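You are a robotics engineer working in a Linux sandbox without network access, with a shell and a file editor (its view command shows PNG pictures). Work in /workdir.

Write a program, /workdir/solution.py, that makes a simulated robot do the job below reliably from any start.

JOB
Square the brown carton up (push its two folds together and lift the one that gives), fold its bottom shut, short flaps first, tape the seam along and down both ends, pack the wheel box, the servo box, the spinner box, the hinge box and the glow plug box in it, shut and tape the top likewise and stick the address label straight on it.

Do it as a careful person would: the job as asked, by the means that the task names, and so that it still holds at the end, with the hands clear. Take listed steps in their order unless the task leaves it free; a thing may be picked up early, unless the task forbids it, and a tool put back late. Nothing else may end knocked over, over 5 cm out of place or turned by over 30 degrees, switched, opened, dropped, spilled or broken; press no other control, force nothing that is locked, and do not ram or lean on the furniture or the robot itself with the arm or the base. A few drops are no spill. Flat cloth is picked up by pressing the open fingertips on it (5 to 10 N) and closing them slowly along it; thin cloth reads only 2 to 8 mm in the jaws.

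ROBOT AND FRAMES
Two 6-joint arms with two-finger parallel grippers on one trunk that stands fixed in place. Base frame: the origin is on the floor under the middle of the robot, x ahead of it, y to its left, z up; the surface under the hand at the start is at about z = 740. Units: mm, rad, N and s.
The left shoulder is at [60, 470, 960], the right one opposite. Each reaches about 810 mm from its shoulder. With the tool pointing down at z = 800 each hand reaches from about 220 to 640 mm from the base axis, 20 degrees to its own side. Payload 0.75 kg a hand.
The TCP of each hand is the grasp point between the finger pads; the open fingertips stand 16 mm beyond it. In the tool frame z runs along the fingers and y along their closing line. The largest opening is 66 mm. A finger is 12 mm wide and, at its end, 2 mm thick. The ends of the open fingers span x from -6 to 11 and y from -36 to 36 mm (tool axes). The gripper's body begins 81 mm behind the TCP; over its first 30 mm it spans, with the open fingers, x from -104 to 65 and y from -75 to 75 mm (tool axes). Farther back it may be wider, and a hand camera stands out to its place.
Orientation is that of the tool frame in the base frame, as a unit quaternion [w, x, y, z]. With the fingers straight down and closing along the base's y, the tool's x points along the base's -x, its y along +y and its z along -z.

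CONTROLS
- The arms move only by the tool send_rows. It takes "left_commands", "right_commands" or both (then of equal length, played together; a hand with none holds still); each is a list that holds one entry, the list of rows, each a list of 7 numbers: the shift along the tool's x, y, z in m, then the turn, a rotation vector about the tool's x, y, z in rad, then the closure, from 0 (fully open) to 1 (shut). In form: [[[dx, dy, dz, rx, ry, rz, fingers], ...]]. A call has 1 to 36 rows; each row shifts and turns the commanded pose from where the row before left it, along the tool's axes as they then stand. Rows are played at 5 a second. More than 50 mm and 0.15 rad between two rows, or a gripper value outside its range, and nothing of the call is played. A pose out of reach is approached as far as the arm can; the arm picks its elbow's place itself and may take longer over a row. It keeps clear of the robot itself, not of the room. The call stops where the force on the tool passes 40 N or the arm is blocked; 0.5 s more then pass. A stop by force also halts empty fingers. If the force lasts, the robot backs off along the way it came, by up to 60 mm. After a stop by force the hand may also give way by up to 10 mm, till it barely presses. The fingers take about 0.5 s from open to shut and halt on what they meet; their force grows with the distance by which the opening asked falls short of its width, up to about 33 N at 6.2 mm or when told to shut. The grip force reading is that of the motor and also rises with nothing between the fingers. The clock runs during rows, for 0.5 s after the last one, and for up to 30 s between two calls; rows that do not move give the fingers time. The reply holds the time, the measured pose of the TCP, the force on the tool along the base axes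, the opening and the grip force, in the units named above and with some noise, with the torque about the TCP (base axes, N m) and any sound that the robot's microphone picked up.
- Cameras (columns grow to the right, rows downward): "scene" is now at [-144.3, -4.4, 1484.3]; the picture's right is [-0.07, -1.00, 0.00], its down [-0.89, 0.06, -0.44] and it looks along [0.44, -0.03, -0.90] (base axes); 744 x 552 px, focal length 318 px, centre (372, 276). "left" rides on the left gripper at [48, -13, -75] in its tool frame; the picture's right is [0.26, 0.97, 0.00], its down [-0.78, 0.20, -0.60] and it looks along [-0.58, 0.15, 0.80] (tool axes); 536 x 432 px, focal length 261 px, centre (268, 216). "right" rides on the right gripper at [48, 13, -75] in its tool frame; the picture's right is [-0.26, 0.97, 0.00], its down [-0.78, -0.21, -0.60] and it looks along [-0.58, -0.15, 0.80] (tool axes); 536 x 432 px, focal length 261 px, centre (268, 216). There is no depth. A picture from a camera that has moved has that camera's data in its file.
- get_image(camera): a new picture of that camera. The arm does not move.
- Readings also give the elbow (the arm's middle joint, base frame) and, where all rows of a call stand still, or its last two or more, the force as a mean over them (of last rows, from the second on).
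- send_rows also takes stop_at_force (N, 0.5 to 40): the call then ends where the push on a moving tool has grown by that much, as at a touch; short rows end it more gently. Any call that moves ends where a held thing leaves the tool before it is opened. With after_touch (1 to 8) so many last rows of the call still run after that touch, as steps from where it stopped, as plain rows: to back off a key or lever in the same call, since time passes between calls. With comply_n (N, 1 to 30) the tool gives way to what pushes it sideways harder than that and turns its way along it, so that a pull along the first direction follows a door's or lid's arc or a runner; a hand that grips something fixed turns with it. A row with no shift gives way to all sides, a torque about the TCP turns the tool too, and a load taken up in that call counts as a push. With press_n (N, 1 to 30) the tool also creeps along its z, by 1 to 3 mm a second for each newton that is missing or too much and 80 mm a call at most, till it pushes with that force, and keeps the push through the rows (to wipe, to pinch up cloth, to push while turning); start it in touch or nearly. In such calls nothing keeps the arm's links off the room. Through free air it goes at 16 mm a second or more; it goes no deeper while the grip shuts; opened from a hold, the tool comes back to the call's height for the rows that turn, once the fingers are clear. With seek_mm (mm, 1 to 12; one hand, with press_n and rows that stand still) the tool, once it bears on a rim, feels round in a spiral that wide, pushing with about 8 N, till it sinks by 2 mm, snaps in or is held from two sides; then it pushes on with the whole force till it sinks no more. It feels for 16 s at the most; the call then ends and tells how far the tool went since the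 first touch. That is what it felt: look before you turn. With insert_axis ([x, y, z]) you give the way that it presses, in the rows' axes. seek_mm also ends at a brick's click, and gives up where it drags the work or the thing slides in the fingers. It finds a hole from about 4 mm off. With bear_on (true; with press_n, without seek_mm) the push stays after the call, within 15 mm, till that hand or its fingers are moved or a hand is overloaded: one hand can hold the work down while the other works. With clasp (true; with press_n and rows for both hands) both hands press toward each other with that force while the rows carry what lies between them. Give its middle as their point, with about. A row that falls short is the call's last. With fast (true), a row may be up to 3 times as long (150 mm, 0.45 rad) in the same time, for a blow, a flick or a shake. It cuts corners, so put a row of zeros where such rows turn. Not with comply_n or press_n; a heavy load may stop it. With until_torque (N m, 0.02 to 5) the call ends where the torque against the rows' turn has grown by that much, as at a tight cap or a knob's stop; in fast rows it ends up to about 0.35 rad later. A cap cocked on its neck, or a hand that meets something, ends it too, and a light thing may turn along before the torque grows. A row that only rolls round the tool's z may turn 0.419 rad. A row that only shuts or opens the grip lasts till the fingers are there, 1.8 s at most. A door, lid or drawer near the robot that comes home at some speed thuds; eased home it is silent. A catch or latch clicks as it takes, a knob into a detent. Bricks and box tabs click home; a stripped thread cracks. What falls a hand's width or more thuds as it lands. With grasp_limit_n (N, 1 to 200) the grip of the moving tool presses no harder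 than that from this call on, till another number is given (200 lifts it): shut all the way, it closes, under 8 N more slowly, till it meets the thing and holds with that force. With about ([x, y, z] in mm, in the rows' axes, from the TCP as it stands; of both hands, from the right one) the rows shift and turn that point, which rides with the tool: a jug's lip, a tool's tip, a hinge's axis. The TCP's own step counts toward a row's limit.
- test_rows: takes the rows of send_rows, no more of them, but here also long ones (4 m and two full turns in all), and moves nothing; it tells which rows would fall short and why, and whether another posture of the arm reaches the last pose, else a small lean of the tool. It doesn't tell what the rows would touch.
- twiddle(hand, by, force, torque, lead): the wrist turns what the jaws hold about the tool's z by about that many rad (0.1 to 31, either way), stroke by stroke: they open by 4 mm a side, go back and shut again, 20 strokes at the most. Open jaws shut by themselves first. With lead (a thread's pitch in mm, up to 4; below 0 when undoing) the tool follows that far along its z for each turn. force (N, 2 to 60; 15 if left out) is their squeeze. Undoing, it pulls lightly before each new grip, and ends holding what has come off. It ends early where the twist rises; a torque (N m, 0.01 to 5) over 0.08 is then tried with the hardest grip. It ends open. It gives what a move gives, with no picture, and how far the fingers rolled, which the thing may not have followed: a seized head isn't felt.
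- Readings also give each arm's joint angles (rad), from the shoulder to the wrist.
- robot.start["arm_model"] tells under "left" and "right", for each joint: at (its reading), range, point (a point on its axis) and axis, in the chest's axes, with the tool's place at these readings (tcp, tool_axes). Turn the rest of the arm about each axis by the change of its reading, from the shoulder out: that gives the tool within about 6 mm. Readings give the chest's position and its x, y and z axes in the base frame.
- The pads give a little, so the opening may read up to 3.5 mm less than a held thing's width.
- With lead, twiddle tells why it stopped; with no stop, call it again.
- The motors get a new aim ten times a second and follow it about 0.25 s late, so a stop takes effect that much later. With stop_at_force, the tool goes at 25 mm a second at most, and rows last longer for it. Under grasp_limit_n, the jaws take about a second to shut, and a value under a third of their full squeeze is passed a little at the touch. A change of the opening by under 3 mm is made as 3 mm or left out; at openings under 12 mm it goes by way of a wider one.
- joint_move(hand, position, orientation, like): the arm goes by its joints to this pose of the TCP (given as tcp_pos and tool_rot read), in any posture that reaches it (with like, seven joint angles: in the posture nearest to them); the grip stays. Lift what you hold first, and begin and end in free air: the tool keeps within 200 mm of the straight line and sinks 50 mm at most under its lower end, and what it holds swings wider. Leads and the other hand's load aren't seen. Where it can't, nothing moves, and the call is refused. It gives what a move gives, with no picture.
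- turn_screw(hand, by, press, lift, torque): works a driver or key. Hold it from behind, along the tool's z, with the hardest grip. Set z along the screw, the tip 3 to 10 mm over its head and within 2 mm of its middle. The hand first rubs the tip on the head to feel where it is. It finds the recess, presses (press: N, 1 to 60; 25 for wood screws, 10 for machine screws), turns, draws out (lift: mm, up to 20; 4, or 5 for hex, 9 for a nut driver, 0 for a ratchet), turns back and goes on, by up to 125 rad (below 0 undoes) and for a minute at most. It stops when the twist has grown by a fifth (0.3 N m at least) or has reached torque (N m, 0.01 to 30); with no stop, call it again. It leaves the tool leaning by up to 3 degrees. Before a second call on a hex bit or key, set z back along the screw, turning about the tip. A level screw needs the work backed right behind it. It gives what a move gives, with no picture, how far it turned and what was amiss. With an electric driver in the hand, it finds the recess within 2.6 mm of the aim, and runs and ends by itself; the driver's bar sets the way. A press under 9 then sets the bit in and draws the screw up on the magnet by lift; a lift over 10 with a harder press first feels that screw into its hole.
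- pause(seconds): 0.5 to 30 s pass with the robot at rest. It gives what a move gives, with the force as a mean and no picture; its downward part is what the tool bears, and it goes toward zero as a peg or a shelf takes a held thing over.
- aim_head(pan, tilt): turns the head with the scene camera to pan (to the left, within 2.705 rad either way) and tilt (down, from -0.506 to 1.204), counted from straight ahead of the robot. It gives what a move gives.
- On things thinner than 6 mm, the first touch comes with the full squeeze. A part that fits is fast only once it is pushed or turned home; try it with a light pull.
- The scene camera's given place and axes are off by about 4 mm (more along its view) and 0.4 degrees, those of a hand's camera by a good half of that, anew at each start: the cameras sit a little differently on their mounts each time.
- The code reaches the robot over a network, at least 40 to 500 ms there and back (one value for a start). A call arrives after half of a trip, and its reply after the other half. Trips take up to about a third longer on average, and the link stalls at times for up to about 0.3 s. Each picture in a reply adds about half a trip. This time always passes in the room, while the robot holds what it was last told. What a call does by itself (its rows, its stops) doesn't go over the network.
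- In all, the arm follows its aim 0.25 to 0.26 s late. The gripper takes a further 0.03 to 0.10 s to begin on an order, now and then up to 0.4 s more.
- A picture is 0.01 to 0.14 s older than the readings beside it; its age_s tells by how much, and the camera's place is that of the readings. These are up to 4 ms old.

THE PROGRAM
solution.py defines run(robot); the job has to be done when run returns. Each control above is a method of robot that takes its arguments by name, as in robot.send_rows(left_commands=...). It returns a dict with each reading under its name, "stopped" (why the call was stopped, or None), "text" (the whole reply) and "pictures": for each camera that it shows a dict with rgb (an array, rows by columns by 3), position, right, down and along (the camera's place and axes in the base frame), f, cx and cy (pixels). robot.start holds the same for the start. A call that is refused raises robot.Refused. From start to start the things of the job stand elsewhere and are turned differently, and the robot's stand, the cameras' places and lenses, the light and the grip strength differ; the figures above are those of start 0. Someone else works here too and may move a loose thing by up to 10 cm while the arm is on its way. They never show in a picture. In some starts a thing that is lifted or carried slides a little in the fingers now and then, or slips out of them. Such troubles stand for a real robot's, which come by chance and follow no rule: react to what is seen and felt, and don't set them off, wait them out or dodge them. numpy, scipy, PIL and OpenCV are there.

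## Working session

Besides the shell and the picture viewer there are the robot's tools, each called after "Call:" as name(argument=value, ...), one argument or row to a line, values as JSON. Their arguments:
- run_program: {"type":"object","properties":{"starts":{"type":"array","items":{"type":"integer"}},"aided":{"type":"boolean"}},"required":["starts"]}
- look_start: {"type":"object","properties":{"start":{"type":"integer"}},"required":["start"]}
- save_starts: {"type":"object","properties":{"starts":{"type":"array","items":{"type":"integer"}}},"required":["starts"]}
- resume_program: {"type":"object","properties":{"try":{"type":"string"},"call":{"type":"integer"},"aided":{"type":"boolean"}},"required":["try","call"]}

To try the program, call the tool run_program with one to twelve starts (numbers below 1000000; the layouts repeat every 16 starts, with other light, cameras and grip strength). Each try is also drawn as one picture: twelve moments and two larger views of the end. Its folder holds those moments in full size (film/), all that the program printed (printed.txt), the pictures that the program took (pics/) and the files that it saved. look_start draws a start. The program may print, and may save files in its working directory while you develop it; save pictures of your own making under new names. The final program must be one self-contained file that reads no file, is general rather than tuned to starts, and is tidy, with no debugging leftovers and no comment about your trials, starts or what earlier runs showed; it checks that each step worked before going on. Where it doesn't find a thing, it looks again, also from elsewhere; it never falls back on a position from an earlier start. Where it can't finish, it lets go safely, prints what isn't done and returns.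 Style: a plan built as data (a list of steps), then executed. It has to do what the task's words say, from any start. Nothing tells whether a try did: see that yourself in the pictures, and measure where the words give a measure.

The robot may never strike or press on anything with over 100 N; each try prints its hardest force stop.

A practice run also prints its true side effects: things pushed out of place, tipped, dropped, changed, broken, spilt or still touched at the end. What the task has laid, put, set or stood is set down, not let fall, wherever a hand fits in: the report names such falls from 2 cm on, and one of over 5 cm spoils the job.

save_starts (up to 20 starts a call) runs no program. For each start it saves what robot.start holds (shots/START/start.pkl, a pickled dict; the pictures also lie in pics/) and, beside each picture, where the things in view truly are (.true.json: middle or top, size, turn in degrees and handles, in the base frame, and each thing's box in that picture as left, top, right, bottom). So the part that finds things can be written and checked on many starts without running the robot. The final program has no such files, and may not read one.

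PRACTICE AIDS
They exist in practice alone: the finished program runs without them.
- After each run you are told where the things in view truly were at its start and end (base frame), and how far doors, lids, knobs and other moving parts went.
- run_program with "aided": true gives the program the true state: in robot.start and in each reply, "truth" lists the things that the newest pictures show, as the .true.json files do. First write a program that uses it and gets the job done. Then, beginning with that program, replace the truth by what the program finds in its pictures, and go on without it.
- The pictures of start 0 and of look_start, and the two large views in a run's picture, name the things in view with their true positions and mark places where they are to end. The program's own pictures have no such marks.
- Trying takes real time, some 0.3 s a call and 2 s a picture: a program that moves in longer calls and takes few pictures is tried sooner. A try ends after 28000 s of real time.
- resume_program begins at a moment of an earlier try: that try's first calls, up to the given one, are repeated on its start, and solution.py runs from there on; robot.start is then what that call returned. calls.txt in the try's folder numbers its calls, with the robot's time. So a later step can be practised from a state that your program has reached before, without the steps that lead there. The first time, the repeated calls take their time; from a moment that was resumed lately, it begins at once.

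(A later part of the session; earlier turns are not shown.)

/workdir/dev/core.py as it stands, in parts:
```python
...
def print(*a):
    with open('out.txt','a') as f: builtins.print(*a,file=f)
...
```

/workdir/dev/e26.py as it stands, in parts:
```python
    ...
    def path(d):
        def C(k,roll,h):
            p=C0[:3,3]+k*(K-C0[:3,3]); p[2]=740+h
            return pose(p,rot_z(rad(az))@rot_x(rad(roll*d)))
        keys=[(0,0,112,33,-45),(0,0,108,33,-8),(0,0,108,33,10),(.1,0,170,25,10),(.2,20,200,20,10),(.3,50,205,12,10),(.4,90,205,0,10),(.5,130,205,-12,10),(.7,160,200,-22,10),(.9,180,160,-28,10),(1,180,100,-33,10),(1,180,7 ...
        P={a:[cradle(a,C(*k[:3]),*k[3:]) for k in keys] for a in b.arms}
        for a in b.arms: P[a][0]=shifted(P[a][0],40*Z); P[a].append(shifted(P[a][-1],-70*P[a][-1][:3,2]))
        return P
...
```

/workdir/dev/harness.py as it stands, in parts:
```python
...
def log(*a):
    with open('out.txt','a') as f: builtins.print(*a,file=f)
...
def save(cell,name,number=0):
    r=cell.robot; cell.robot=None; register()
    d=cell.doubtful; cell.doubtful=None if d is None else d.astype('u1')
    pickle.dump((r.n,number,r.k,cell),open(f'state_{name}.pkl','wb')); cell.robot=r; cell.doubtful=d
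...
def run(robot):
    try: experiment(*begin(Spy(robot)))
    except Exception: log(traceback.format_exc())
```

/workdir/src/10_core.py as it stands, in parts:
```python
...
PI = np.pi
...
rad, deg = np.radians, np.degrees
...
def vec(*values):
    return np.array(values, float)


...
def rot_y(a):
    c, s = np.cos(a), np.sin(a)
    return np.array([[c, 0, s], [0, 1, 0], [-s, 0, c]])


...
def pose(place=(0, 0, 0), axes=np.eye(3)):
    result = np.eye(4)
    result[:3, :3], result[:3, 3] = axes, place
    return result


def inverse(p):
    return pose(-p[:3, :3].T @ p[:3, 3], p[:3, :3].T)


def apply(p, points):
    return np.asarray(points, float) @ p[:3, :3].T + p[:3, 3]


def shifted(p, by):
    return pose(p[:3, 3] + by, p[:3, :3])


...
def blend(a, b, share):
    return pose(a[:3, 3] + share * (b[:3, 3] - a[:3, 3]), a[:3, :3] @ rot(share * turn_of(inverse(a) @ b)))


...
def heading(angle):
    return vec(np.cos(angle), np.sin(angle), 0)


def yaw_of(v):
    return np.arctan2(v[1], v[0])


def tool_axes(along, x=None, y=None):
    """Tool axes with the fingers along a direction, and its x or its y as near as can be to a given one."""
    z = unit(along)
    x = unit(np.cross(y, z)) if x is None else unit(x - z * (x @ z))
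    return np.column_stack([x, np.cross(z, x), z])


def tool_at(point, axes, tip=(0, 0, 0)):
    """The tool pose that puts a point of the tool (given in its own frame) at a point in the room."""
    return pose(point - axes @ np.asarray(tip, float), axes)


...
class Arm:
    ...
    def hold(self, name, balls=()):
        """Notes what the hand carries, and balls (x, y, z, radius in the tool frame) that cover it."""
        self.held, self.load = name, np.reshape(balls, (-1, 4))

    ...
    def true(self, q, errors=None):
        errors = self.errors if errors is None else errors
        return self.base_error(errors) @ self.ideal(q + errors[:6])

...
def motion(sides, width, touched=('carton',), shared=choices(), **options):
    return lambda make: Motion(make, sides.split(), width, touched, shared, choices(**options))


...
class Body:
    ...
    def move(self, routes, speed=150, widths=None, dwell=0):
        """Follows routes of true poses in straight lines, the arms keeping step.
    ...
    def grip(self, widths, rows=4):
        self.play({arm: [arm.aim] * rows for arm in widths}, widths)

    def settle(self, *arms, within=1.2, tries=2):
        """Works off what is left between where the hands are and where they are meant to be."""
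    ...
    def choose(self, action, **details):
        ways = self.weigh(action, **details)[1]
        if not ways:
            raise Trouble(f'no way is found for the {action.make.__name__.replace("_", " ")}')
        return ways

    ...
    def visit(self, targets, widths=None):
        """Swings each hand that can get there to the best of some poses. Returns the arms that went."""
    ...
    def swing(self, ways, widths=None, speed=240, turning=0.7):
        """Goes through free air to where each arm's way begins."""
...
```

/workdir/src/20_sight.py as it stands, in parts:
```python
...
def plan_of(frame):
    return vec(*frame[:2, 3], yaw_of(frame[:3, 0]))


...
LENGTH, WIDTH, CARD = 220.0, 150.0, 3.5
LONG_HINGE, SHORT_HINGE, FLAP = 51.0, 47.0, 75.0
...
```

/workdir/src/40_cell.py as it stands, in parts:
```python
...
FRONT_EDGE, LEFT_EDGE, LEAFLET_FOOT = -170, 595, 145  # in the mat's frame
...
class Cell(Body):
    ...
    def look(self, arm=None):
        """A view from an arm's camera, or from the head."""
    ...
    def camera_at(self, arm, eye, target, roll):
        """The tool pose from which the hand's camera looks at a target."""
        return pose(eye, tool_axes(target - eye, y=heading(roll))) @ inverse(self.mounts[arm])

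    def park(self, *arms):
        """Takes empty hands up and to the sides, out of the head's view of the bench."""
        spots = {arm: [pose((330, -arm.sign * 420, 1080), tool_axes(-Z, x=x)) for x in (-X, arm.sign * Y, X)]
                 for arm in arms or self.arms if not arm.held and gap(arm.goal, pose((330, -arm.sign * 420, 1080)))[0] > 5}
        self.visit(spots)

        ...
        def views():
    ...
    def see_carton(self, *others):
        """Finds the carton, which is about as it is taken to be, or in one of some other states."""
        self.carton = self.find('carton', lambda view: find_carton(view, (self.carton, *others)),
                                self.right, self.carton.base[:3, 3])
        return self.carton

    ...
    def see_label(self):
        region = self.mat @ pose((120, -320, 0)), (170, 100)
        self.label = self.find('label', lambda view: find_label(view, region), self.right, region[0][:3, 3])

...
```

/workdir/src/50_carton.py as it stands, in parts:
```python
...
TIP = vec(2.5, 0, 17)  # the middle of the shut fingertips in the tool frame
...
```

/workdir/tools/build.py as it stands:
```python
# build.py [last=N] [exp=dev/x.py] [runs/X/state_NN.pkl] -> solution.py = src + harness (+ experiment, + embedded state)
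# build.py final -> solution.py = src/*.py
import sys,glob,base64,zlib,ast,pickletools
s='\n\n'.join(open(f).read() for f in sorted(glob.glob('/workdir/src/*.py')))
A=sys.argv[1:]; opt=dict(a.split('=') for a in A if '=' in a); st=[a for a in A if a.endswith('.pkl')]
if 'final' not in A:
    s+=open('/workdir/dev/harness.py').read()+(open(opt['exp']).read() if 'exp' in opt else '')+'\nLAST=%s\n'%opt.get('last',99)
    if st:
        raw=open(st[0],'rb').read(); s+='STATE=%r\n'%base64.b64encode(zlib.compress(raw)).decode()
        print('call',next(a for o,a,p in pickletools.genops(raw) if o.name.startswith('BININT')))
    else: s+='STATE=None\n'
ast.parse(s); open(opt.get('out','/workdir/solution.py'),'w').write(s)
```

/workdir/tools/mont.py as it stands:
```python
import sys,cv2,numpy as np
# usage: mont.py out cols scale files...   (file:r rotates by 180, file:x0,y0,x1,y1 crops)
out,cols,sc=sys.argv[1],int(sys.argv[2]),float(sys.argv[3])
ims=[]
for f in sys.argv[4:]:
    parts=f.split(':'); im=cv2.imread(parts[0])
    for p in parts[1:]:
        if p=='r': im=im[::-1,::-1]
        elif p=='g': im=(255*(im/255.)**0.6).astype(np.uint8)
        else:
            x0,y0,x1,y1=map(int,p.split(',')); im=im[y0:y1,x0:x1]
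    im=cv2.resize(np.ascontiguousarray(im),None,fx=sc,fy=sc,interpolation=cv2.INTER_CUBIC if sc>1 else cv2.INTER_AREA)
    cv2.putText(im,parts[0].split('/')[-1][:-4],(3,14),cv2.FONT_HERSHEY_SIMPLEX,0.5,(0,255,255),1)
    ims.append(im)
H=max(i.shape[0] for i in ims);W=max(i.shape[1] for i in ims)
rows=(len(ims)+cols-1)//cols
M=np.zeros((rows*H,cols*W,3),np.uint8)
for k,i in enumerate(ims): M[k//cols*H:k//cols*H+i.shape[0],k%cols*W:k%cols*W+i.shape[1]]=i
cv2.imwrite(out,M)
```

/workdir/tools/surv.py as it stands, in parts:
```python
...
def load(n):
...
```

```bash
cd /workdir && cat dev/harness.py && cat runs/060_start2/out.txt | tail -40; cat tools/brief; python3 tools/mont.py v/a.png 2 1.4 runs/060_start2/v077l.png runs/060_start2/v078r.png
```

```text
# ================= development harness =================
import pickle, builtins, base64, traceback, zlib, time, sys, types
np.set_printoptions(precision=1, suppress=True, linewidth=200)
def log(*a):
    with open('out.txt','a') as f: builtins.print(*a,file=f)
def register():
    m=sys.modules.setdefault('sol',types.ModuleType('sol'))
    for k,v in list(globals().items()):
        if isinstance(v,type) and v.__module__ in('<run_path>','__main__','sol'): v.__module__='sol'; setattr(m,k,v)
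class Spy:
    def __init__(s,robot): s.r=robot; s.start=robot.start; s.Refused=robot.Refused; s.n=0; s.truth={}; s.k=0; s.t=0; s.step=''; s.last=robot.start
    def __getattr__(s,name):
        f=getattr(s.r,name)
        def g(**kw):
            r=f(**kw)
            if name!='test_rows': s.n+=1
            if 't' in r: s.t=r['t']; s.last=r
            if name=='get_image': s.truth={t['name']:t for t in r.get('truth',[])}; s.pic=r['pictures'][kw['camera']]
            extra=[l for l in r['text'].split('\n') if not l.startswith(('t:','left_','right_','left joints','right joints','chest','head','stops so','taken'))]
            if extra and name!='test_rows': log('     TEXT',s.n,[e[:200] for e in extra])
            return r
        return g
VERB=[1]
_play=Body.play
def _p(self,tracks,widths=None):
    goals={a:a.true(t[-1]) for a,t in tracks.items()}
    try: _play(self,tracks,widths)
    finally:
      if VERB[0]: log(f'    m {self.robot.n:3d} {self.robot.t:4.0f}s',*[f"{a.side[0]}{g[:3,3].round().astype(int)} e{a.at[:3,3]-g[:3,3]} {deg(gap(a.at,g)[1]):.1f} F{vec(*self.robot.last[a.side+'_ft_force']).round().astype(int)} w{a.width}" for a,g in goals.items()])
Body.play=_p
_choose=Body.choose
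def _c(self,action,**details):
    ways=_choose(self,action,**details); width,obstacles,make=action.width,self.obstacles(*action.touched),action.make
    for a,w in ways.items():
        g=self.gaps(a,w.track,width,obstacles,ways[self.other(a)].track if len(ways)>1 else [self.other(a).aim])
        log('   way',make.__name__,a.side[0],{k:(plan_of(v).round() if np.ndim(v)==2 else v) for k,v in w.option.items()},'cost %.1f'%w.cost,'slack %.2f q5 %.2f q3 %.2f'%(a.slack(w.track),np.abs(w.track[:,4]).min(),w.track[:,2].min()),{k:round(v) for k,v in g.items() if v<12 and k!='bench'})
    return ways
Body.choose=_c
def truth_line(T):
    s=' '.join(''.join(w[0] for w in n.split()[2:])+'='+str(int(t['now'])) for n,t in sorted(T.items()) if 'now' in t and 'brown' in n)
    for n in('brown carton','brown carton inside'):
        if n in T: s+=f" {n[-3:]}{T[n].get('centre') or T[n].get('top')} {T[n]['yaw']} {T[n].get('tilt')}"
    return s
_look=Cell.look
def _l(self,arm=None):
    v=_look(self,arm); r=self.robot; r.k+=1; p=r.pic; cam=arm.side if arm else 'scene'
    if hasattr(r,'r') and r.step!='survey the bench' or not arm:
        f=f'v{r.k:03d}{cam[0]}'; cv2.imwrite(f+'.png',p['rgb'][:,:,::-1],[cv2.IMWRITE_PNG_COMPRESSION,1])
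        pickle.dump(dict(pose=v.pose,f=p['f'],cx=p['cx'],cy=p['cy'],balls=v.balls,screens=v.screens,grey=self.greys.get(cam),truth=r.truth,step=r.step,call=r.n,mat=self.mat,at=[a.at for a in self.arms],grasp=self.grasp,
            carton=self.carton and (self.carton.stance,self.carton.plan,self.carton.corner,self.carton.flaps)),open(f+'.pkl','wb'))
        log('    look',f,r.n,truth_line(r.truth) if not arm else '')
    return v
Cell.look=_l
_see=Cell.see_carton
def _s(self,*o):
    c=_see(self,*o); log('   carton',c.stance,c.plan[:2].round(),'az %.0f corner %.0f'%(deg(c.plan[2]),deg(c.corner)),deg(c.flaps).round(),'sup %.2f'%c.support); return c
Cell.see_carton=_s
_init=Trouble.__init__
def _t(self,*a): log('  TROUBLE',*a); _init(self,*a)
Trouble.__init__=_t
def save(cell,name,number=0):
    r=cell.robot; cell.robot=None; register()
    d=cell.doubtful; cell.doubtful=None if d is None else d.astype('u1')
    pickle.dump((r.n,number,r.k,cell),open(f'state_{name}.pkl','wb')); cell.robot=r; cell.doubtful=d
def begin(robot):
    if not STATE: return Cell(robot),0
    register(); robot.n,number,robot.k,cell=pickle.loads(zlib.decompress(base64.b64decode(STATE))); cell.robot=robot
    if cell.doubtful is not None: cell.doubtful=np.float32(cell.doubtful)
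    for k,v in vars(Cell.__new__(Cell)).items(): cell.__dict__.setdefault(k,v)
    return cell,number
def steps(cell,first,last=99):
    for number,step in list(enumerate(PLAN))[first:last]:
        r=cell.robot; r.step=step.name; log(f'== {number} {step.name} (call {r.n}, {r.t:.0f}s, cpu {time.process_time():.0f})')
        def check(*a,step=step):
            ok=step.check(*a)
            if not ok: log('  CHECK FAILED',step.name)
            return ok
        amiss=carry_out(cell,step._replace(check=check))
        if amiss: log('GAVE UP',step.name,amiss); return False
        save(cell,f'{number+1:02d}',number+1)
    log('END',cell.robot.n,'%.0fs'%cell.robot.t); return True
def experiment(cell,number): steps(cell,number,LAST)
def run(robot):
    try: experiment(*begin(Spy(robot)))
    except Exception: log(traceback.format_exc())
    m 300  733s r[ 446 -374  832] e[-0.8 -0.8 -1.7] 0.1 F[ 1  2 -4] w23.8
    look v079s 301 btf=90 bw=91 ftf=90 ltf=91 lw=88 rtf=90 rw=88 ton[438.0, -32.0, 792.0] -48.0 90
    look v080l 302 
   LABEL before {'centre': [555.0, -375.0, 815.0], 'size': [76.0, 114.0, 0.0], 'yaw': -90.0, 'tilt': 0, 'foot_top_z': [814.0, 816.0]}
    look v081r 303 
    m 304  736s r[ 501 -374  820] e[-0.2 -1.5 -0.6] 0.5 F[-4  0  3] w23.8
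    look v082s 305 btf=90 bw=91 ftf=90 ltf=91 lw=88 ton[438.0, -32.0, 792.0] -48.0 90
    look v083l 306 
   LABEL in {'centre': [555.0, -375.0, 815.0], 'size': [76.0, 114.0, 0.0], 'yaw': -90.0, 'tilt': 0, 'foot_top_z': [814.0, 816.0]}
    look v084r 307 
    m 308  739s r[ 501 -374  820] e[ 0.9 -1.4  1.4] 0.9 F[-14  -2  12] w2.0
    look v085s 309 btf=90 bw=91 ftf=90 ltf=91 lw=88 ton[438.0, -32.0, 792.0] -48.0 90
    look v086l 310 
   LABEL shut {'centre': [555.0, -375.0, 817.0], 'size': [76.0, 114.0, 0.0], 'yaw': -90.0, 'tilt': 0, 'foot_top_z': [815.0, 820.0]}
    look v087r 311 
    m 312  742s r[ 491 -374  822] e[ 4.1 -1.6  5.3] 1.5 F[6 0 0] w0.0
    look v088s 313 btf=90 bw=91 ftf=90 ltf=91 lw=88 ton[438.0, -32.0, 792.0] -48.0 90
    look v089l 314 
   LABEL 2 {'centre': [547.0, -375.0, 826.0], 'size': [76.0, 114.0, 0.0], 'yaw': -90.0, 'tilt': 19, 'foot_top_z': [815.0, 837.0]}
    look v090r 315 
    m 316  744s r[ 471 -374  826] e[-0.6 -1.4 -2.9] 0.5 F[ 3  2 -6] w0.0
    look v091s 317 btf=90 bw=91 ftf=90 ltf=91 lw=88 ton[438.0, -32.0, 792.0] -48.0 90
    look v092l 318 
   LABEL 3 {'centre': [522.0, -375.0, 819.0], 'size': [76.0, 114.0, 0.0], 'yaw': -90.0, 'tilt': 17, 'foot_top_z': [809.0, 829.0]}
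    look v093r 319 
    m 320  747s r[ 441 -374  832] e[-0.4 -2.3  0. ] 0.6 F[ 4  1 -6] w0.0
    look v094s 321 btf=90 bw=91 ftf=90 ltf=91 lw=88 ton[438.0, -32.0, 792.0] -48.0 90
    look v095l 322 
   LABEL 4 {'centre': [492.0, -375.0, 823.0], 'size': [76.0, 114.0, 0.0], 'yaw': -90.0, 'tilt': 4, 'foot_top_z': [814.0, 831.0]}
    look v096r 323 
    m 324  750s r[ 406 -374  845] e[-0.4 -1.4 -1.1] 0.5 F[ 3  1 -7] w0.0
    look v097s 325 btf=90 bw=91 ftf=90 ltf=91 lw=88 ton[438.0, -32.0, 792.0] -48.0 90
    look v098l 326 
   LABEL 5 {'centre': [451.0, -374.0, 814.0], 'size': [76.0, 114.0, 0.0], 'yaw': -90.0, 'tilt': 35, 'foot_top_z': [785.0, 844.0]}
    look v099r 327 
    m 328  754s r[ 406 -374  920] e[-0.8 -1.   0.5] 0.5 F[ 0 -1 -5] w0.0
    look v100s 329 btf=90 bw=91 ftf=90 ltf=91 lw=88 ton[438.0, -32.0, 792.0] -48.0 90
    look v101l 330 
   LABEL 6 {'centre': [452.0, -373.0, 892.0], 'size': [76.0, 114.0, 0.0], 'yaw': -90.0, 'tilt': 34, 'foot_top_z': [863.0, 921.0]}
    look v102r 331 
#!/bin/bash
# brief RUN START [from-step [to-step]] : log without moves (M=1 keeps them, L=1 keeps looks)
f=/workdir/runs/$(printf %03d $((10#$1)))_start$2/out.txt; a=${3:-0}; b=${4:-99}
awk -v a=$a -v b=$b -v M=$M -v L=$L 'BEGIN{s=a} /^== /{s=$2} s>=a&&s<=b{ if(/^    m /&&M=="")next; if(/^    look/&&L=="")next; if(/^   way/&&M=="")next; print}' $f | sed 's/  */ /g; s/\[ /[/g; s/ \]/]/g; s/'"'"'//g; s/\. / /g; s/\.\]/]/g' | cut -c1-${W:-210}
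```

View /workdir/v/a.png

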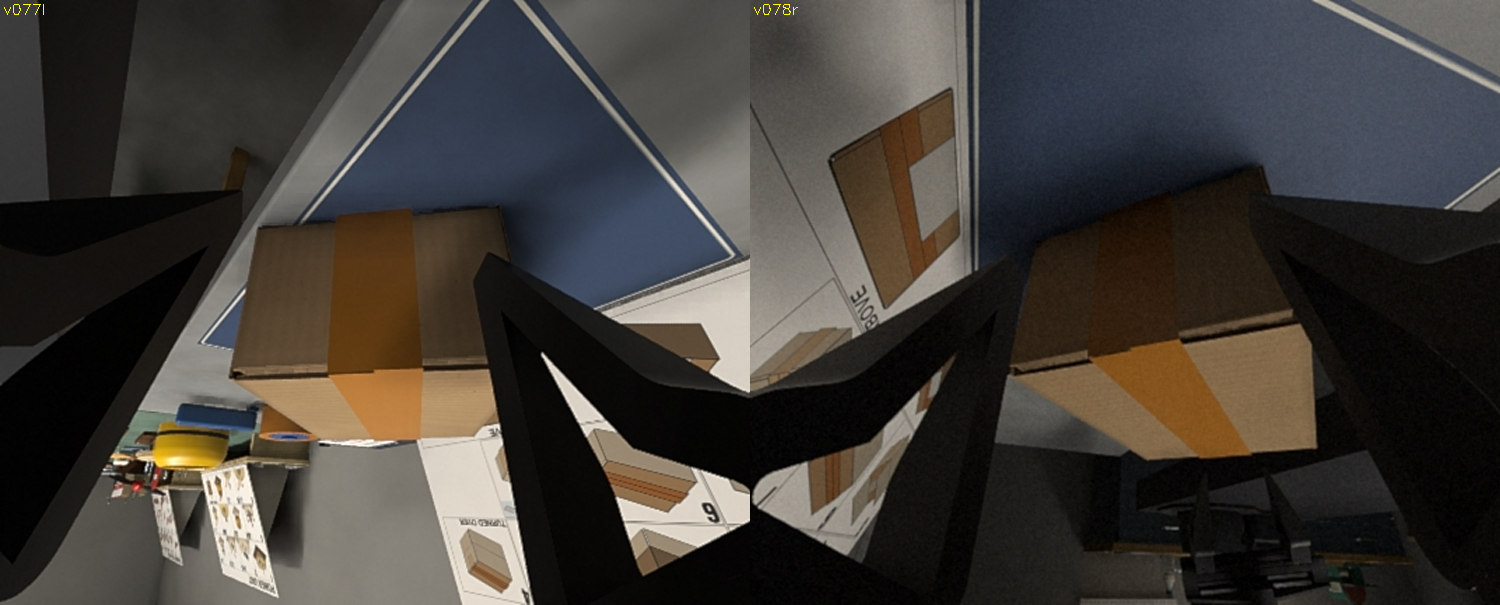

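```bash
cd /workdir/runs/060_start2 && python3 ../../tools/mont.py ../../v/a.png 3 1.0 v081r.png:r v084r.png:r v087r.png:r v090r.png:r v099r.png:r v102r.png:r; python3 ../../tools/mont.py ../../v/b.png 2 2.0 v079s.png:400,150,744,450 v100s.png:400,150,744,450 ; ls; ls pics | head
```

```text
calls.txt
film
film.png
out.txt
pics
printed.txt
rec.pkl
solution.py
state_before.pkl
state_held.pkl
v077l.pkl
v077l.png
v078r.pkl
v078r.png
v079s.pkl
v079s.png
v080l.pkl
v080l.png
v081r.pkl
v081r.png
v082s.pkl
v082s.png
v083l.pkl
v083l.png
v084r.pkl
v084r.png
v085s.pkl
v085s.png
v086l.pkl
v086l.png
v087r.pkl
v087r.png
v088s.pkl
v088s.png
v089l.pkl
v089l.png
v090r.pkl
v090r.png
v091s.pkl
v091s.png
v092l.pkl
v092l.png
v093r.pkl
v093r.png
v094s.pkl
v094s.png
v095l.pkl
v095l.png
v096r.pkl
v096r.png
v097s.pkl
v097s.png
v098l.pkl
v098l.png
v099r.pkl
v099r.png
v100s.pkl
v100s.png
v101l.pkl
v101l.png
v102r.pkl
v102r.png
338_left.json
338_left.png
340_right.json
340_right.png
348_scene.json
348_scene.png
349_left.json
349_left.png
350_right.json
350_right.png
```

View /workdir/v/a.png

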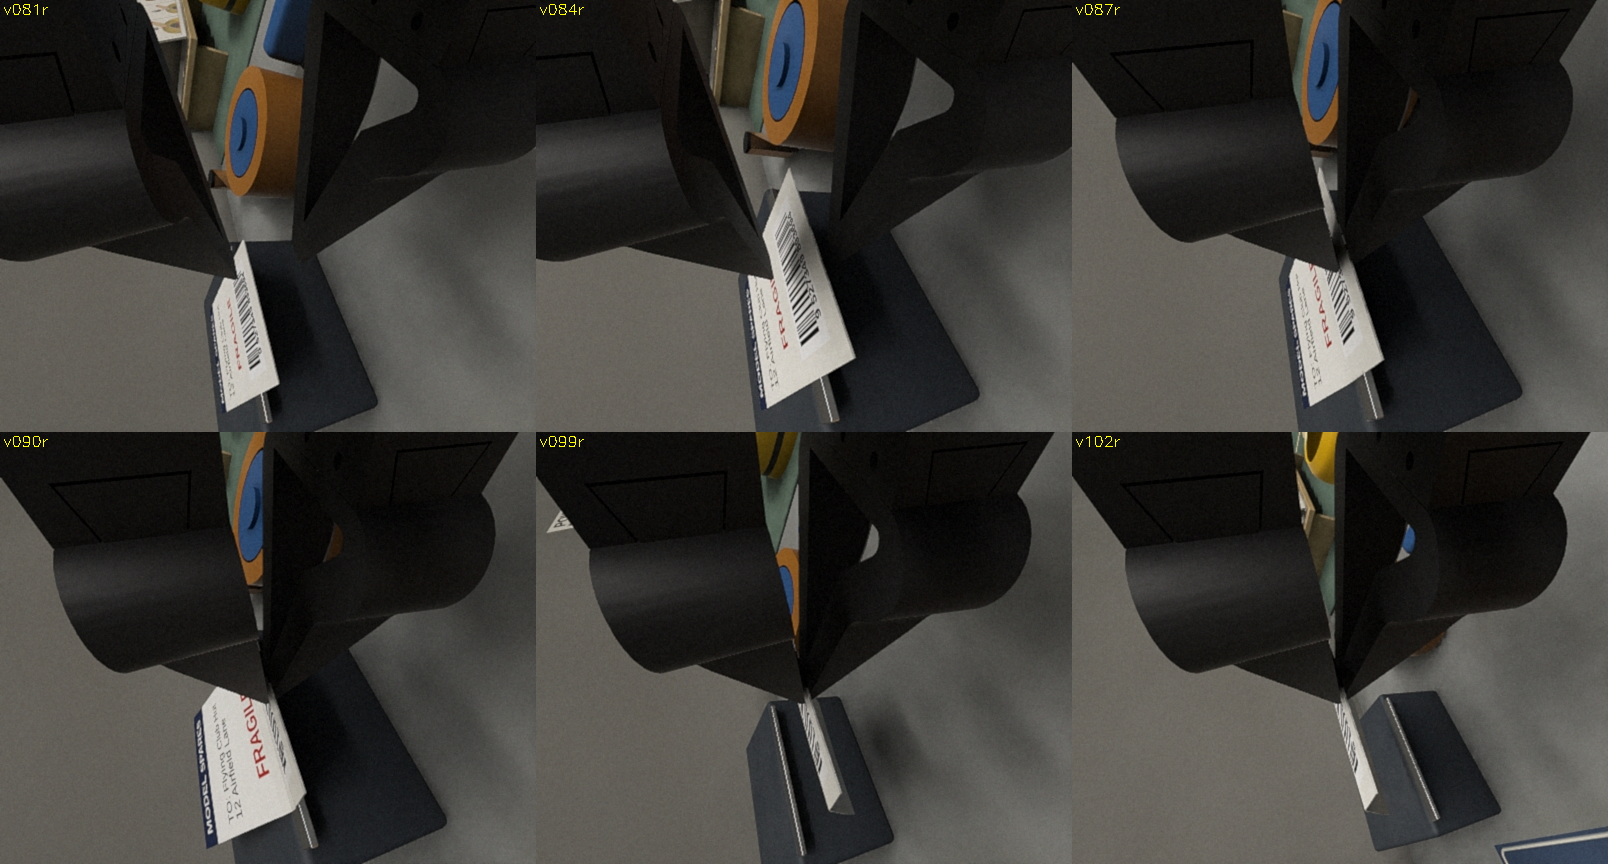

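View /workdir/v/b.png

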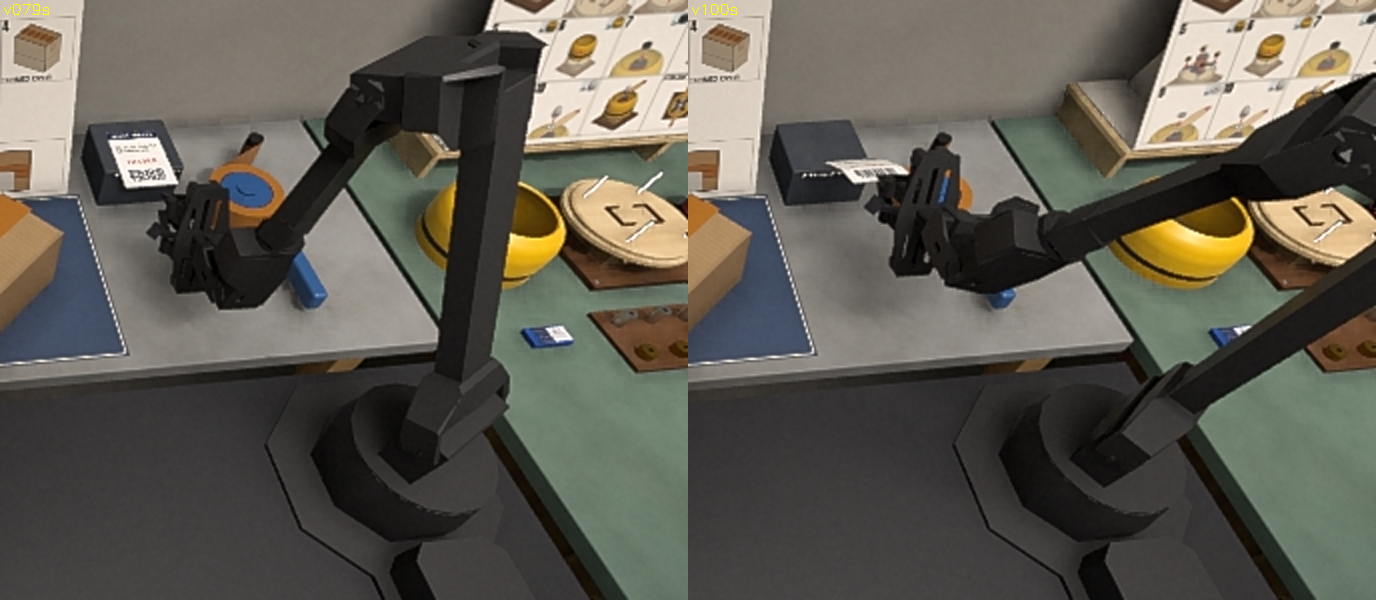

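```bash
cd /workdir/runs/060_start2 && python3 -c "
from PIL import Image
im=Image.open('film.png'); print(im.size)
w,h=im.size
im.crop((0,int(h*0.55),w,h)).save('../../v/a.png')
"; ls film; python3 ../../tools/mont.py ../../v/b.png 1 4 v078r.png:r:340,200,536,400
```

```text
(1280, 1000)
00_0s.png
01_46s.png
02_84s.png
03_111s.png
04_180s.png
05_262s.png
06_374s.png
07_514s.png
08_725s.png
09_739s.png
10_747s.png
11_755s.png
```

View /workdir/v/a.png

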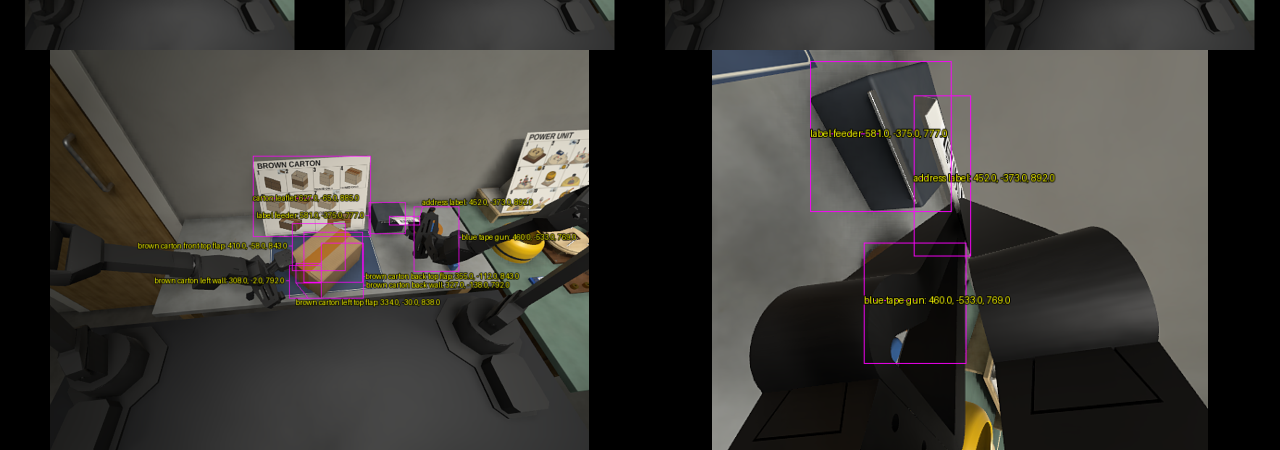

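```bash
cd /workdir && python3 - <<'E'
import json,glob
for f in ['start0/pics/000_scene.true.json']+glob.glob('shots/2/pics/*scene*.true.json'):
    try:
        d=json.load(open(f))
    except Exception as e: print(f,e); continue
    for t in (d if isinstance(d,list) else d.get('things',d)):
        if any(k in t['name'] for k in ('label','carton','tape','feeder')): print({k:v for k,v in t.items() if k!='box'})
E
ls runs/0{22,23,24,25}_*/ | head -30; ls v | head -80
```

```text
start0/pics/000_scene.true.json [Errno 2] No such file or directory: 'start0/pics/000_scene.true.json'
{'name': 'brown carton', 'centre': [420.0, -10.0, 742.0], 'size': [220.0, 101.0, 4.0], 'yaw': -90.0, 'tilt': 0, 'foot_top_z': [740.0, 743.0]}
{'name': 'brown carton inside', 'top': [375.0, -10.0, 818.0], 'size': [208.0, 138.0], 'yaw': -90.0}
{'name': 'address label', 'centre': [555.0, -375.0, 815.0], 'size': [76.0, 114.0, 0.0], 'yaw': -90.0, 'tilt': 0, 'foot_top_z': [814.0, 816.0]}
{'name': 'brown carton front bottom flap', 'centre': [331.0, -10.0, 742.0], 'handles': [[301.0, 26.0, 742.0]], 'moves': 'turns', 'axis': [0.0, 1.0, 0.0], 'pivot': [369.0, -10.0, 742.0], 'now': 0.0, 'shut_open': [90.0, 0.0]}
{'name': 'brown carton left bottom flap', 'centre': [335.0, 25.0, 748.0], 'handles': [[305.0, 1.0, 749.0]], 'moves': 'turns', 'axis': [0.0, -1.0, 0.03], 'pivot': [373.0, 25.0, 748.0], 'now': 0.0, 'shut_open': [90.0, 0.0]}
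{'name': 'brown carton back bottom flap', 'centre': [331.0, -160.0, 751.0], 'handles': [[301.0, -196.0, 751.0]], 'moves': 'turns', 'axis': [0.0, -1.0, 0.0], 'pivot': [369.0, -160.0, 751.0], 'now': 0.0, 'shut_open': [90.0, 0.0]}
{'name': 'brown carton left wall', 'centre': [420.0, 25.0, 748.0], 'moves': 'turns', 'axis': [-1.0, 0.0, 0.0], 'pivot': [420.0, -50.0, 749.0], 'now': 2.0, 'shut_open': [90.0, 0.0]}
{'name': 'brown carton back wall', 'centre': [420.0, -160.0, 751.0], 'moves': 'turns', 'axis': [-1.0, 0.0, 0.0], 'pivot': [420.0, -270.0, 749.0], 'now': 178.0, 'shut_open': [90.0, 0.0]}
{'name': 'brown carton left top flap', 'centre': [505.0, 25.0, 748.0], 'handles': [[535.0, 25.0, 748.0]], 'moves': 'turns', 'axis': [0.0, 1.0, -0.03], 'pivot': [467.0, 25.0, 748.0], 'now': 0.0, 'shut_open': [90.0, 0.0]}
{'name': 'brown carton front top flap', 'centre': [509.0, -10.0, 742.0], 'handles': [[539.0, -10.0, 742.0]], 'moves': 'turns', 'axis': [0.0, -1.0, 0.0], 'pivot': [471.0, -10.0, 742.0], 'now': 0.0, 'shut_open': [90.0, 0.0]}
{'name': 'brown carton back top flap', 'centre': [509.0, -160.0, 751.0], 'handles': [[539.0, -160.0, 751.0]], 'moves': 'turns', 'axis': [0.0, 1.0, 0.0], 'pivot': [471.0, -160.0, 751.0], 'now': 0.0, 'shut_open': [90.0, 0.0]}
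runs/022_start2/:
calls.txt
film
film.png
out.txt
pics
printed.txt
s01_l.png
s02_l.png
s03_l.png
s04_l.png
s05_l.png
s06_l.png
s07_l.png
s08_l.png
s09_l.png
s10_s.png
solution.py
state_drag.pkl
state_press.pkl

runs/023_start2/:
calls.txt
film
film.png
out.txt
pics
printed.txt
s01_l.png
s02_l.png
a.png
all0.png
all1.png
b.png
cal0.pkl
cal1.pkl
cal10.pkl
cal12.pkl
cal14.pkl
cal15.pkl
cal2.pkl
cal3.pkl
cal4.pkl
cal6.pkl
cal8.pkl
cal9.pkl
```

```bash
cd /workdir && python3 - <<'E'
import sys,pickle,numpy as np,cv2,glob
sys.path.insert(0,'tools')
src='\n\n'.join(open(f).read() for f in sorted(glob.glob('src/*.py'))); exec(src)
d=pickle.load(open('runs/060_start2/v078r.pkl','rb')); im=cv2.imread('runs/060_start2/v078r.png')
F=d['mat']@pose((LEAFLET_FOOT,20,0),rot_y(0.42))
ys=np.arange(150,-200,-0.4); zs=np.arange(130,-10,-0.4)
P=np.array([[(0,y,z) for y in ys] for z in zs]); P=apply(F,P)
L=apply(inverse(d['pose']),P); px=np.float32(L[...,:2]/L[...,2:]*d['f']+[d['cx'],d['cy']]-.5)
o=cv2.remap(im,px,None,cv2.INTER_CUBIC); cv2.imwrite('v/a.png',np.uint8(np.clip(o*1.8,0,255)))
E
```

```text
(no output)
```

View /workdir/v/a.png

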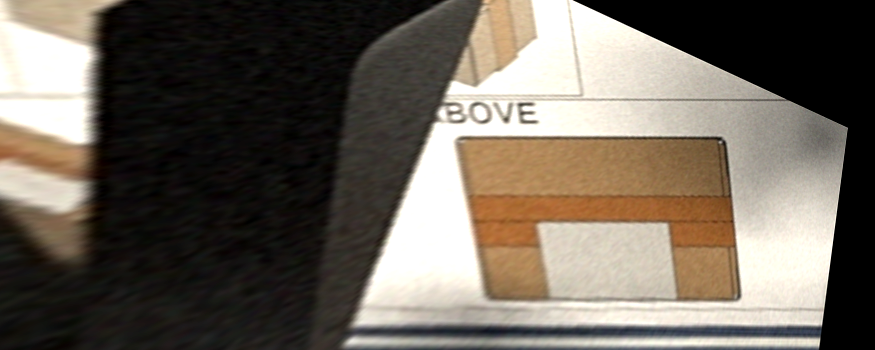

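```bash
cd /workdir
cat > src/80_label.py <<'E'
# ---------------------------------------------------------------- the label

PINCHED_AT = vec(-40, 0, 0)  # in the label's frame
# The fingertips' way from there, ahead and up. The label droops, so the hand draws back as it lays it down.
PEELING = [(-42, 9), (0, 0), (-12, 4), (-25, 30), (-25, 110)]
LAYING = [(16, 95), (16, 52), (9, 40), (4, 25), (0, 8)]
LEAVING = [(0, 13), (-32, 14), (-70, 40), (-70, 90)]


def label_place(carton, side):
    """Where the label goes: on one long flap, along the seam."""
    return carton.frame @ pose((0, 34 * side, LONG_HINGE + CARD))


@motion('right', 24, ('label', 'carton'), side=(-1, 1), facing=(1, -1), tilt=(20, 28), swerve=(0, 15, -15, 30))
def work_with_the_label(cell, _, side, facing, tilt, swerve):
    """The hand pinches the label's free end, peels it off its feeder, lays it on the carton and draws away."""
    grasp = tool_at(PINCHED_AT, rot_y(rad(tilt)) @ tool_axes(heading(rad(swerve)), y=facing * Z), TIP)
    peeling, laying = ([frame @ shifted(grasp, (ahead, 0, up)) for ahead, up in keys]
                       for frame, keys in ((cell.label, PEELING), (label_place(cell.carton, side), LAYING + LEAVING)))
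    return peeling + [blend(peeling[-1], laying[0], k / 4) for k in (1, 2, 3)] + laying


@motion('left', 40, tilt=(42, 34, 50), facing=(1, -1))
def rubbing(cell, _, side, tilt, facing):
    axes = tool_axes(-Z - np.tan(rad(tilt)) * X, y=facing * Y)
    return [label_place(cell.carton, side) @ tool_at(vec(x, 0, z), axes, TIP + 8.5 * facing * X)
            for x, z in ((70, 90), (45, 20), (45, -8), (0, -8), (-48, -8), (-40, 60))]
E
cat > dev/x2.py <<'E'
def peek(cell,arm,eye,target):
    eye,target=vec(*eye),vec(*target); az=yaw_of(target-eye)
    if cell.visit({arm:[cell.camera_at(arm,eye,target,az+r) for r in(0,PI,.5,-.5,2.5,-2.5,1.5,-1.5)]},{arm:66}): cell.look(arm)
    else: log('no peek',eye)
def lab(cell,tag='',cams='sl'):
    got=None
    for c in cams:
        cell.look({'s':None,'l':cell.left,'r':cell.right}[c]); got=cell.robot.truth.get('address label') or got
    if got: log('   LABEL',tag,apply(inverse(cell.carton.frame),got['centre']),{k:v for k,v in got.items() if k not in('name','box','size')})
def experiment(cell,number):
    L,R=cell.arms; cell.see_carton(); cell.see_label(); log('label',plan_of(cell.label)*(1,1,57.3))
    w=cell.choose(work_with_the_label); run=w[R].run; side=w[R].option['side']; P=label_place(cell.carton,side)
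    cell.swing(w,{R:24}); cell.settle(R)
    cell.move({R:run[1]},speed=60,dwell=1); cell.grip({R:0}); R.hold('label')
    cell.move({R:run[2:5]},speed=[30,50,100]); lab(cell,'lifted','s')
    cell.move({R:run[5:9]}); cell.settle(R)
    peek(cell,L,apply(P,(170,-60,210)),apply(P,(0,0,40))); lab(cell,'above','srl')
    for k in (9,10,12): cell.move({R:run[k]},speed=40); lab(cell,k,'l')
    lab(cell,'down','sr')
    r=cell.choose(rubbing,side=side); cell.swing(r,{L:40}); rub=r[L].run
    cell.move({L:rub[1:3]},speed=[100,40],dwell=1); lab(cell,'pressed','sl')
    cell.move({L:rub[3]},speed=40); lab(cell,'rubbed','lr')
    cell.move({R:run[13]},speed=20,widths={R:10},dwell=2); R.hold(None); lab(cell,'opened','lr')
    cell.move({R:run[14]},speed=30); lab(cell,'drawn','lr')
    cell.move({R:run[15:]},speed=100); lab(cell,'away','lr')
    cell.move({L:rub[4]},speed=40,dwell=1); lab(cell,'rubbed2','r')
    cell.move({L:rub[5]}); cell.park(R); peek(cell,L,apply(P,(100,-170,60)),apply(P,(0,0,0))); lab(cell,'end','sl')
E
python3 tools/build.py exp=dev/x2.py runs/059_start2/state_24.pkl; cat tools/off.py | head -40; cat tools/dry.py
```

```text
call 290
# offline access to src: from off import *
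import glob,pickle,sys
exec('\n'.join(open(f).read() for f in sorted(glob.glob('/workdir/src/*.py'))))
np.set_printoptions(precision=2,suppress=True,linewidth=200)
START=lambda n:pickle.load(open(f'/workdir/shots/{n}/start.pkl','rb'))
L,R=Arm('left',START(2)),Arm('right',START(2))
import types
sys.modules['sol']=types.SimpleNamespace(**globals())
def state(f): return pickle.load(open(f,'rb'))[1]
def shot(f):
    import os
    own=os.path.exists(f[:-4]+'.pkl')
    P,fo,cx,cy,la,ra,tr=pickle.load(open(f[:-4]+'.pkl' if own else '/workdir/runs/053_start2/s09_s.pkl','rb'))
    if not own: la,ra,tr=pose((330,420,1080),tool_axes(-Z,x=-X)),pose((330,-420,1080),tool_axes(-Z,x=-X)),None
    v=View(dict(rgb=cv2.imread(f)[:,:,::-1],f=fo,cx=cx,cy=cy,position=P[:3,3],right=P[:3,0],down=P[:3,1],along=P[:3,2])); v.left,v.right,v.truth=la,ra,{t['name']:t for t in tr or []}
    return v
def gridded(im,xs,ys,step=20,g=.65):
    im=(255*(np.clip(im,0,255)/255.)**g).astype('u1')[:,:,::-1].copy()
    for k in range(-1000,1000,step):
        if min(xs)<k<max(xs): r=int(np.argmin(abs(xs-k))); im[r,::4]=(0,255,255); cv2.putText(im,str(k),(0,r),0,.4,(0,255,255))
        if min(ys)<k<max(ys): c=int(np.argmin(abs(ys-k))); im[::4,c]=(0,255,255); cv2.putText(im,str(k),(c,10),0,.4,(0,255,255))
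    return im
# dry.py [layouts...]: kinematic dry run of the plan with perfect perception; prints chosen ways and troubles
import sys,os,pickle,subprocess,time
sys.path.insert(0,'/workdir/tools'); from surv import load,MATS,START
subprocess.run(['python3','/workdir/tools/build.py','out=/tmp/dry_%d.py'%os.getpid()]); os.chdir('/tmp')
G={'__name__':'sol'}; exec(open('/tmp/dry_%d.py'%os.getpid()).read(),G); globals().update({k:v for k,v in G.items() if k not in('load','__name__')})
LOG=[]; G['log']=lambda *a:LOG.append(' '.join(map(str,a))); G['save']=lambda *a:None
def put(a,q): a.aim=a.joints=np.array(q); a.read_pose=a.ideal(q)
def play(self,tracks,widths=None):
    n=max(len(t) for t in tracks.values()); self.robot.t+=n*.2+.8
    for a,t in tracks.items():
        t=np.array(t); j=np.abs(np.diff(t,axis=0,prepend=[a.aim])).max()
        if j>.9: LOG.append(f'   JUMP {a.side} {j:.2f}')
        put(a,t[-1]); w=(widths or {}).get(a)
        if w is not None:
            a.width=min(66,float(np.ravel(w)[-1]))
            if a.width==0 and n==4:
                tip=apply(a.goal,TIP); a.width=2.5
                for k,(f,lie) in self.boxes.items():
                    if norm(tip-f[:3,3])<45: a.width=lie[int(abs(a.goal[:3,1]@f[:3,1])>.7)]-2
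                if norm(tip-apply(self.gun,HELD_AT))<30: a.width=21.6
def call(self,c,**k):
    self.robot.t+=k.get('seconds',0)
def byj(self,a,q): put(a,q); LOG.append('   joint_move '+a.side); self.robot.t+=2
Body.play=play; Body.call=call; Body.go_by_joints=byj; Body.settle=lambda *a,**k:None
Cell.look=lambda s,a=None:None; Cell.see_carton=lambda s,*a:s.carton; Cell.carton_stays=lambda s:True
Cell.see_box=Cell.see_gun=Cell.see_label=lambda *a:None; Cell.box_in=lambda s,v,n,r:s.boxes[n]
G['find_gun']=G['find_label']=lambda *a:None
_ch=Body.choose
def why(self,action,**det):
    try: return _ch(self,action,**det)
    except Trouble:
        make,sides,width,touched,shared,options=action; arms=[getattr(self,k) for k in sides]; obstacles=self.obstacles(*touched)
        for _,common in shared[:2]:
          for a in arms:
            for _,o in options[:int(os.environ.get('N',6))]:
                run=make(self,a,**o,**common,**det); W=a.ways(run)
                if not run: continue
                if W: LOG.append(f'  why {a.side[0]} {o} '+' | '.join('awk %.0f '%w+str({k:round(v) for k,v in self.gaps(a,t,width,obstacles,[self.other(a).aim] if len(arms)==1 else ()).items() if v<0}) for w,t in W)); continue
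                bad=[i for i,p in enumerate(run) if not a.postures(p)]
                if bad: LOG.append(f'  why {a.side[0]} {o} out of reach at {bad}'); continue
                out=[]
                for q in a.postures(run[0]):
                    q=wrap(q); dense=run[:1]+[blend(x,y,k/3) for x,y in zip(run,run[1:]) for k in(1,2,3)]
                    for i,p in enumerate(dense):
                        q=min([q+wrap(k-q) for k in a.postures(p)] or [q*9],key=lambda k:np.abs(k-q).sum())
                        if a.slack(q)<.02: out.append(f'limit at {i/3:.1f} {q.round(2).tolist()}'); break
                LOG.append(f'  why {a.side[0]} {o} {out}')
        raise
Body.choose=why
def layout(n):
    from lay import things
    try: T=load(n)[2]
    except Exception: T={**load({7:2,11:2,13:2}[n])[2],**things(n)}
    S=START(n)
    class Rb: start=S; Refused=KeyError; n=0; t=0; k=0
    c=Cell(Rb()); c.mat=on_bench(*MATS[n],0); t=things(n)['brown carton']
    c.carton=Carton('lying',(*(vec(*t['centre'])+75*heading(rad(t['yaw'])))[:2],rad(t['yaw']+90)),FLAT)
    for k in BOXES: c.boxes[k]=on_bench(*things(n)[k]['centre'][:2],rad(things(n)[k]['yaw'])),BOXES[k][0]
    t=T.get('blue tape gun',{}); c.gun=pose(t['handles'][0],rot_z(rad(t['yaw']))) if 'handles' in t and n not in(7,11,13) else pose(vec(*MATS[n],0)+(-53,-458,769),rot_z(rad(5)))
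    t=T['address label']; c.label=pose(t['centre'],rot_z(rad(t['yaw']+90))); c.park(); return c
if __name__=='__main__':
  first,last=eval(os.environ.get('STEPS','2,99')); LIM=float(os.environ.get('LIM',9))
  for n in map(int,sys.argv[1:]) if sys.argv[1:] else range(16):
    c=layout(n); t0=time.process_time(); print(f'##### {n} mat',MATS[n],'gun',plan_of(c.gun).round(1)); 
    for k,s in list(enumerate(PLAN))[first:last]:
        LOG.clear(); t1=time.process_time(); ok=True
        try: s.act(c,*s.details)
        except Trouble: ok=False
        for l in LOG:
            if not l.startswith('   way') or float(l.split('cost ')[1].split()[0])>LIM or 'aside' in l: print(k,l.replace("'","").replace('array',''))
        if not ok: break
    print('   sim %.0fs cpu %.0fs'%(c.robot.t,time.process_time()-t0))
```

Call:
resume_program(
  try="059_start2",
  call=290,
  aided=true,
)

```text
start 2: the program ran to its end; ended at 782 s after 51 calls; force stops 0; side effects: none; picture: runs/061_start2/film.png
truly, at the start (base frame, mm): brown carton middle [420.0, -10.0, 742.0], turned -90.0 degrees; wheel box middle [407.0, 209.0, 753.0], turned 68.0 degrees; brown carton inside top [375.0, -10.0, 818.0], turned -90.0 degrees; servo box middle [318.0, 365.0, 755.0], turned -176.0 degrees; spinner box middle [278.0, 212.0, 760.0], turned 89.0 degrees; hinge box middle [498.0, 342.0, 750.0], turned -34.0 degrees; glow plug box middle [283.0, 283.0, 751.0], turned 179.0 degrees; address label middle [555.0, -375.0, 815.0], turned -90.0 degrees; brown carton front bottom flap middle [331.0, -10.0, 742.0], turned to 0.0 degrees (shut 90.0, open 0.0); brown carton left bottom flap middle [335.0, 25.0, 748.0], turned to 0.0 degrees (shut 90.0, open 0.0); brown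 carton back bottom flap middle [331.0, -160.0, 751.0], turned to 0.0 degrees (shut 90.0, open 0.0); brown carton left wall middle [420.0, 25.0, 748.0], turned to 2.0 degrees (shut 90.0, open 0.0); brown carton back wall middle [420.0, -160.0, 751.0], turned to 178.0 degrees (shut 90.0, open 0.0); brown carton left top flap middle [505.0, 25.0, 748.0], turned to 0.0 degrees (shut 90.0, open 0.0); brown carton front top flap middle [509.0, -10.0, 742.0], turned to 0.0 degrees (shut 90.0, open 0.0); brown carton back top flap middle [509.0, -160.0, 751.0], turned to 0.0 degrees (shut 90.0, open 0.0)
truly, at the end (base frame, mm): brown carton middle [482.0, -73.0, 792.0], turned -47.0 degrees; address label middle [401.0, -145.0, 845.0], turned 44.0 degrees; brown carton left top flap middle [377.0, -71.0, 839.0], turned to 90.7 degrees (shut 90.0, open 0.0); brown carton left wall middle [351.0, -44.0, 792.0], turned to 88.5 degrees (shut 90.0, open 0.0); brown carton front top flap middle [454.0, -99.0, 843.0], turned to 90.3 degrees (shut 90.0, open 0.0); brown carton back top flap middle [399.0, -154.0, 843.0], turned to 90.2 degrees (shut 90.0, open 0.0); brown carton back wall middle [371.0, -180.0, 792.0], turned to 91.5 degrees (shut 90.0, open 0.0); brown carton right top flap middle [476.0, -181.0, 839.0], turned to 90.0 degrees (shut 90.0, open 0.0); carton leaflet middle [627.0, -65.0, 885.0], turned -90.0 degrees; brown carton right wall middle [502.0, -208.0, 792.0], turned to 88.5 degrees (shut 90.0, open 0.0); blue tape gun middle [460.0, -533.0, 769.0], turned 1.0 degrees; label feeder middle [581.0, -375.0, 777.0], turned -90.0 degrees
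truly, parts that move: brown carton front bottom flap turns from 90 (shut) to 0 (open) degrees: 0 at the start, 0 to 0 on the way, 0 at the end; brown carton left bottom flap turns from 90 (shut) to 0 (open) degrees: 0 at the start, 0 to 0 on the way, 0 at the end; brown carton back bottom flap turns from 90 (shut) to 0 (open) degrees: 0 at the start, 0 to 0 on the way, 0 at the end; brown carton left wall turns from 90 (shut) to 0 (open) degrees: 2 at the start, 2 to 88.5 on the way, 88.5 at the end; brown carton back wall turns from 90 (shut) to 0 (open) degrees: 178 at the start, 91.5 to 178 on the way, 91.5 at the end; brown carton left top flap turns from 90 (shut) to 0 (open) degrees: 0 at the start, 0 to 91.1 on the way, 90.7 at the end; brown carton front top flap turns from 90 (shut) to 0 (open) degrees: 0 at the start, 0 to 90.4 on the way, 90.3 at the end; brown carton back top flap turns from 90 (shut) to 0 (open) degrees: 0 at the start, 0 to 90.2 on the way, 90.2 at the end
```

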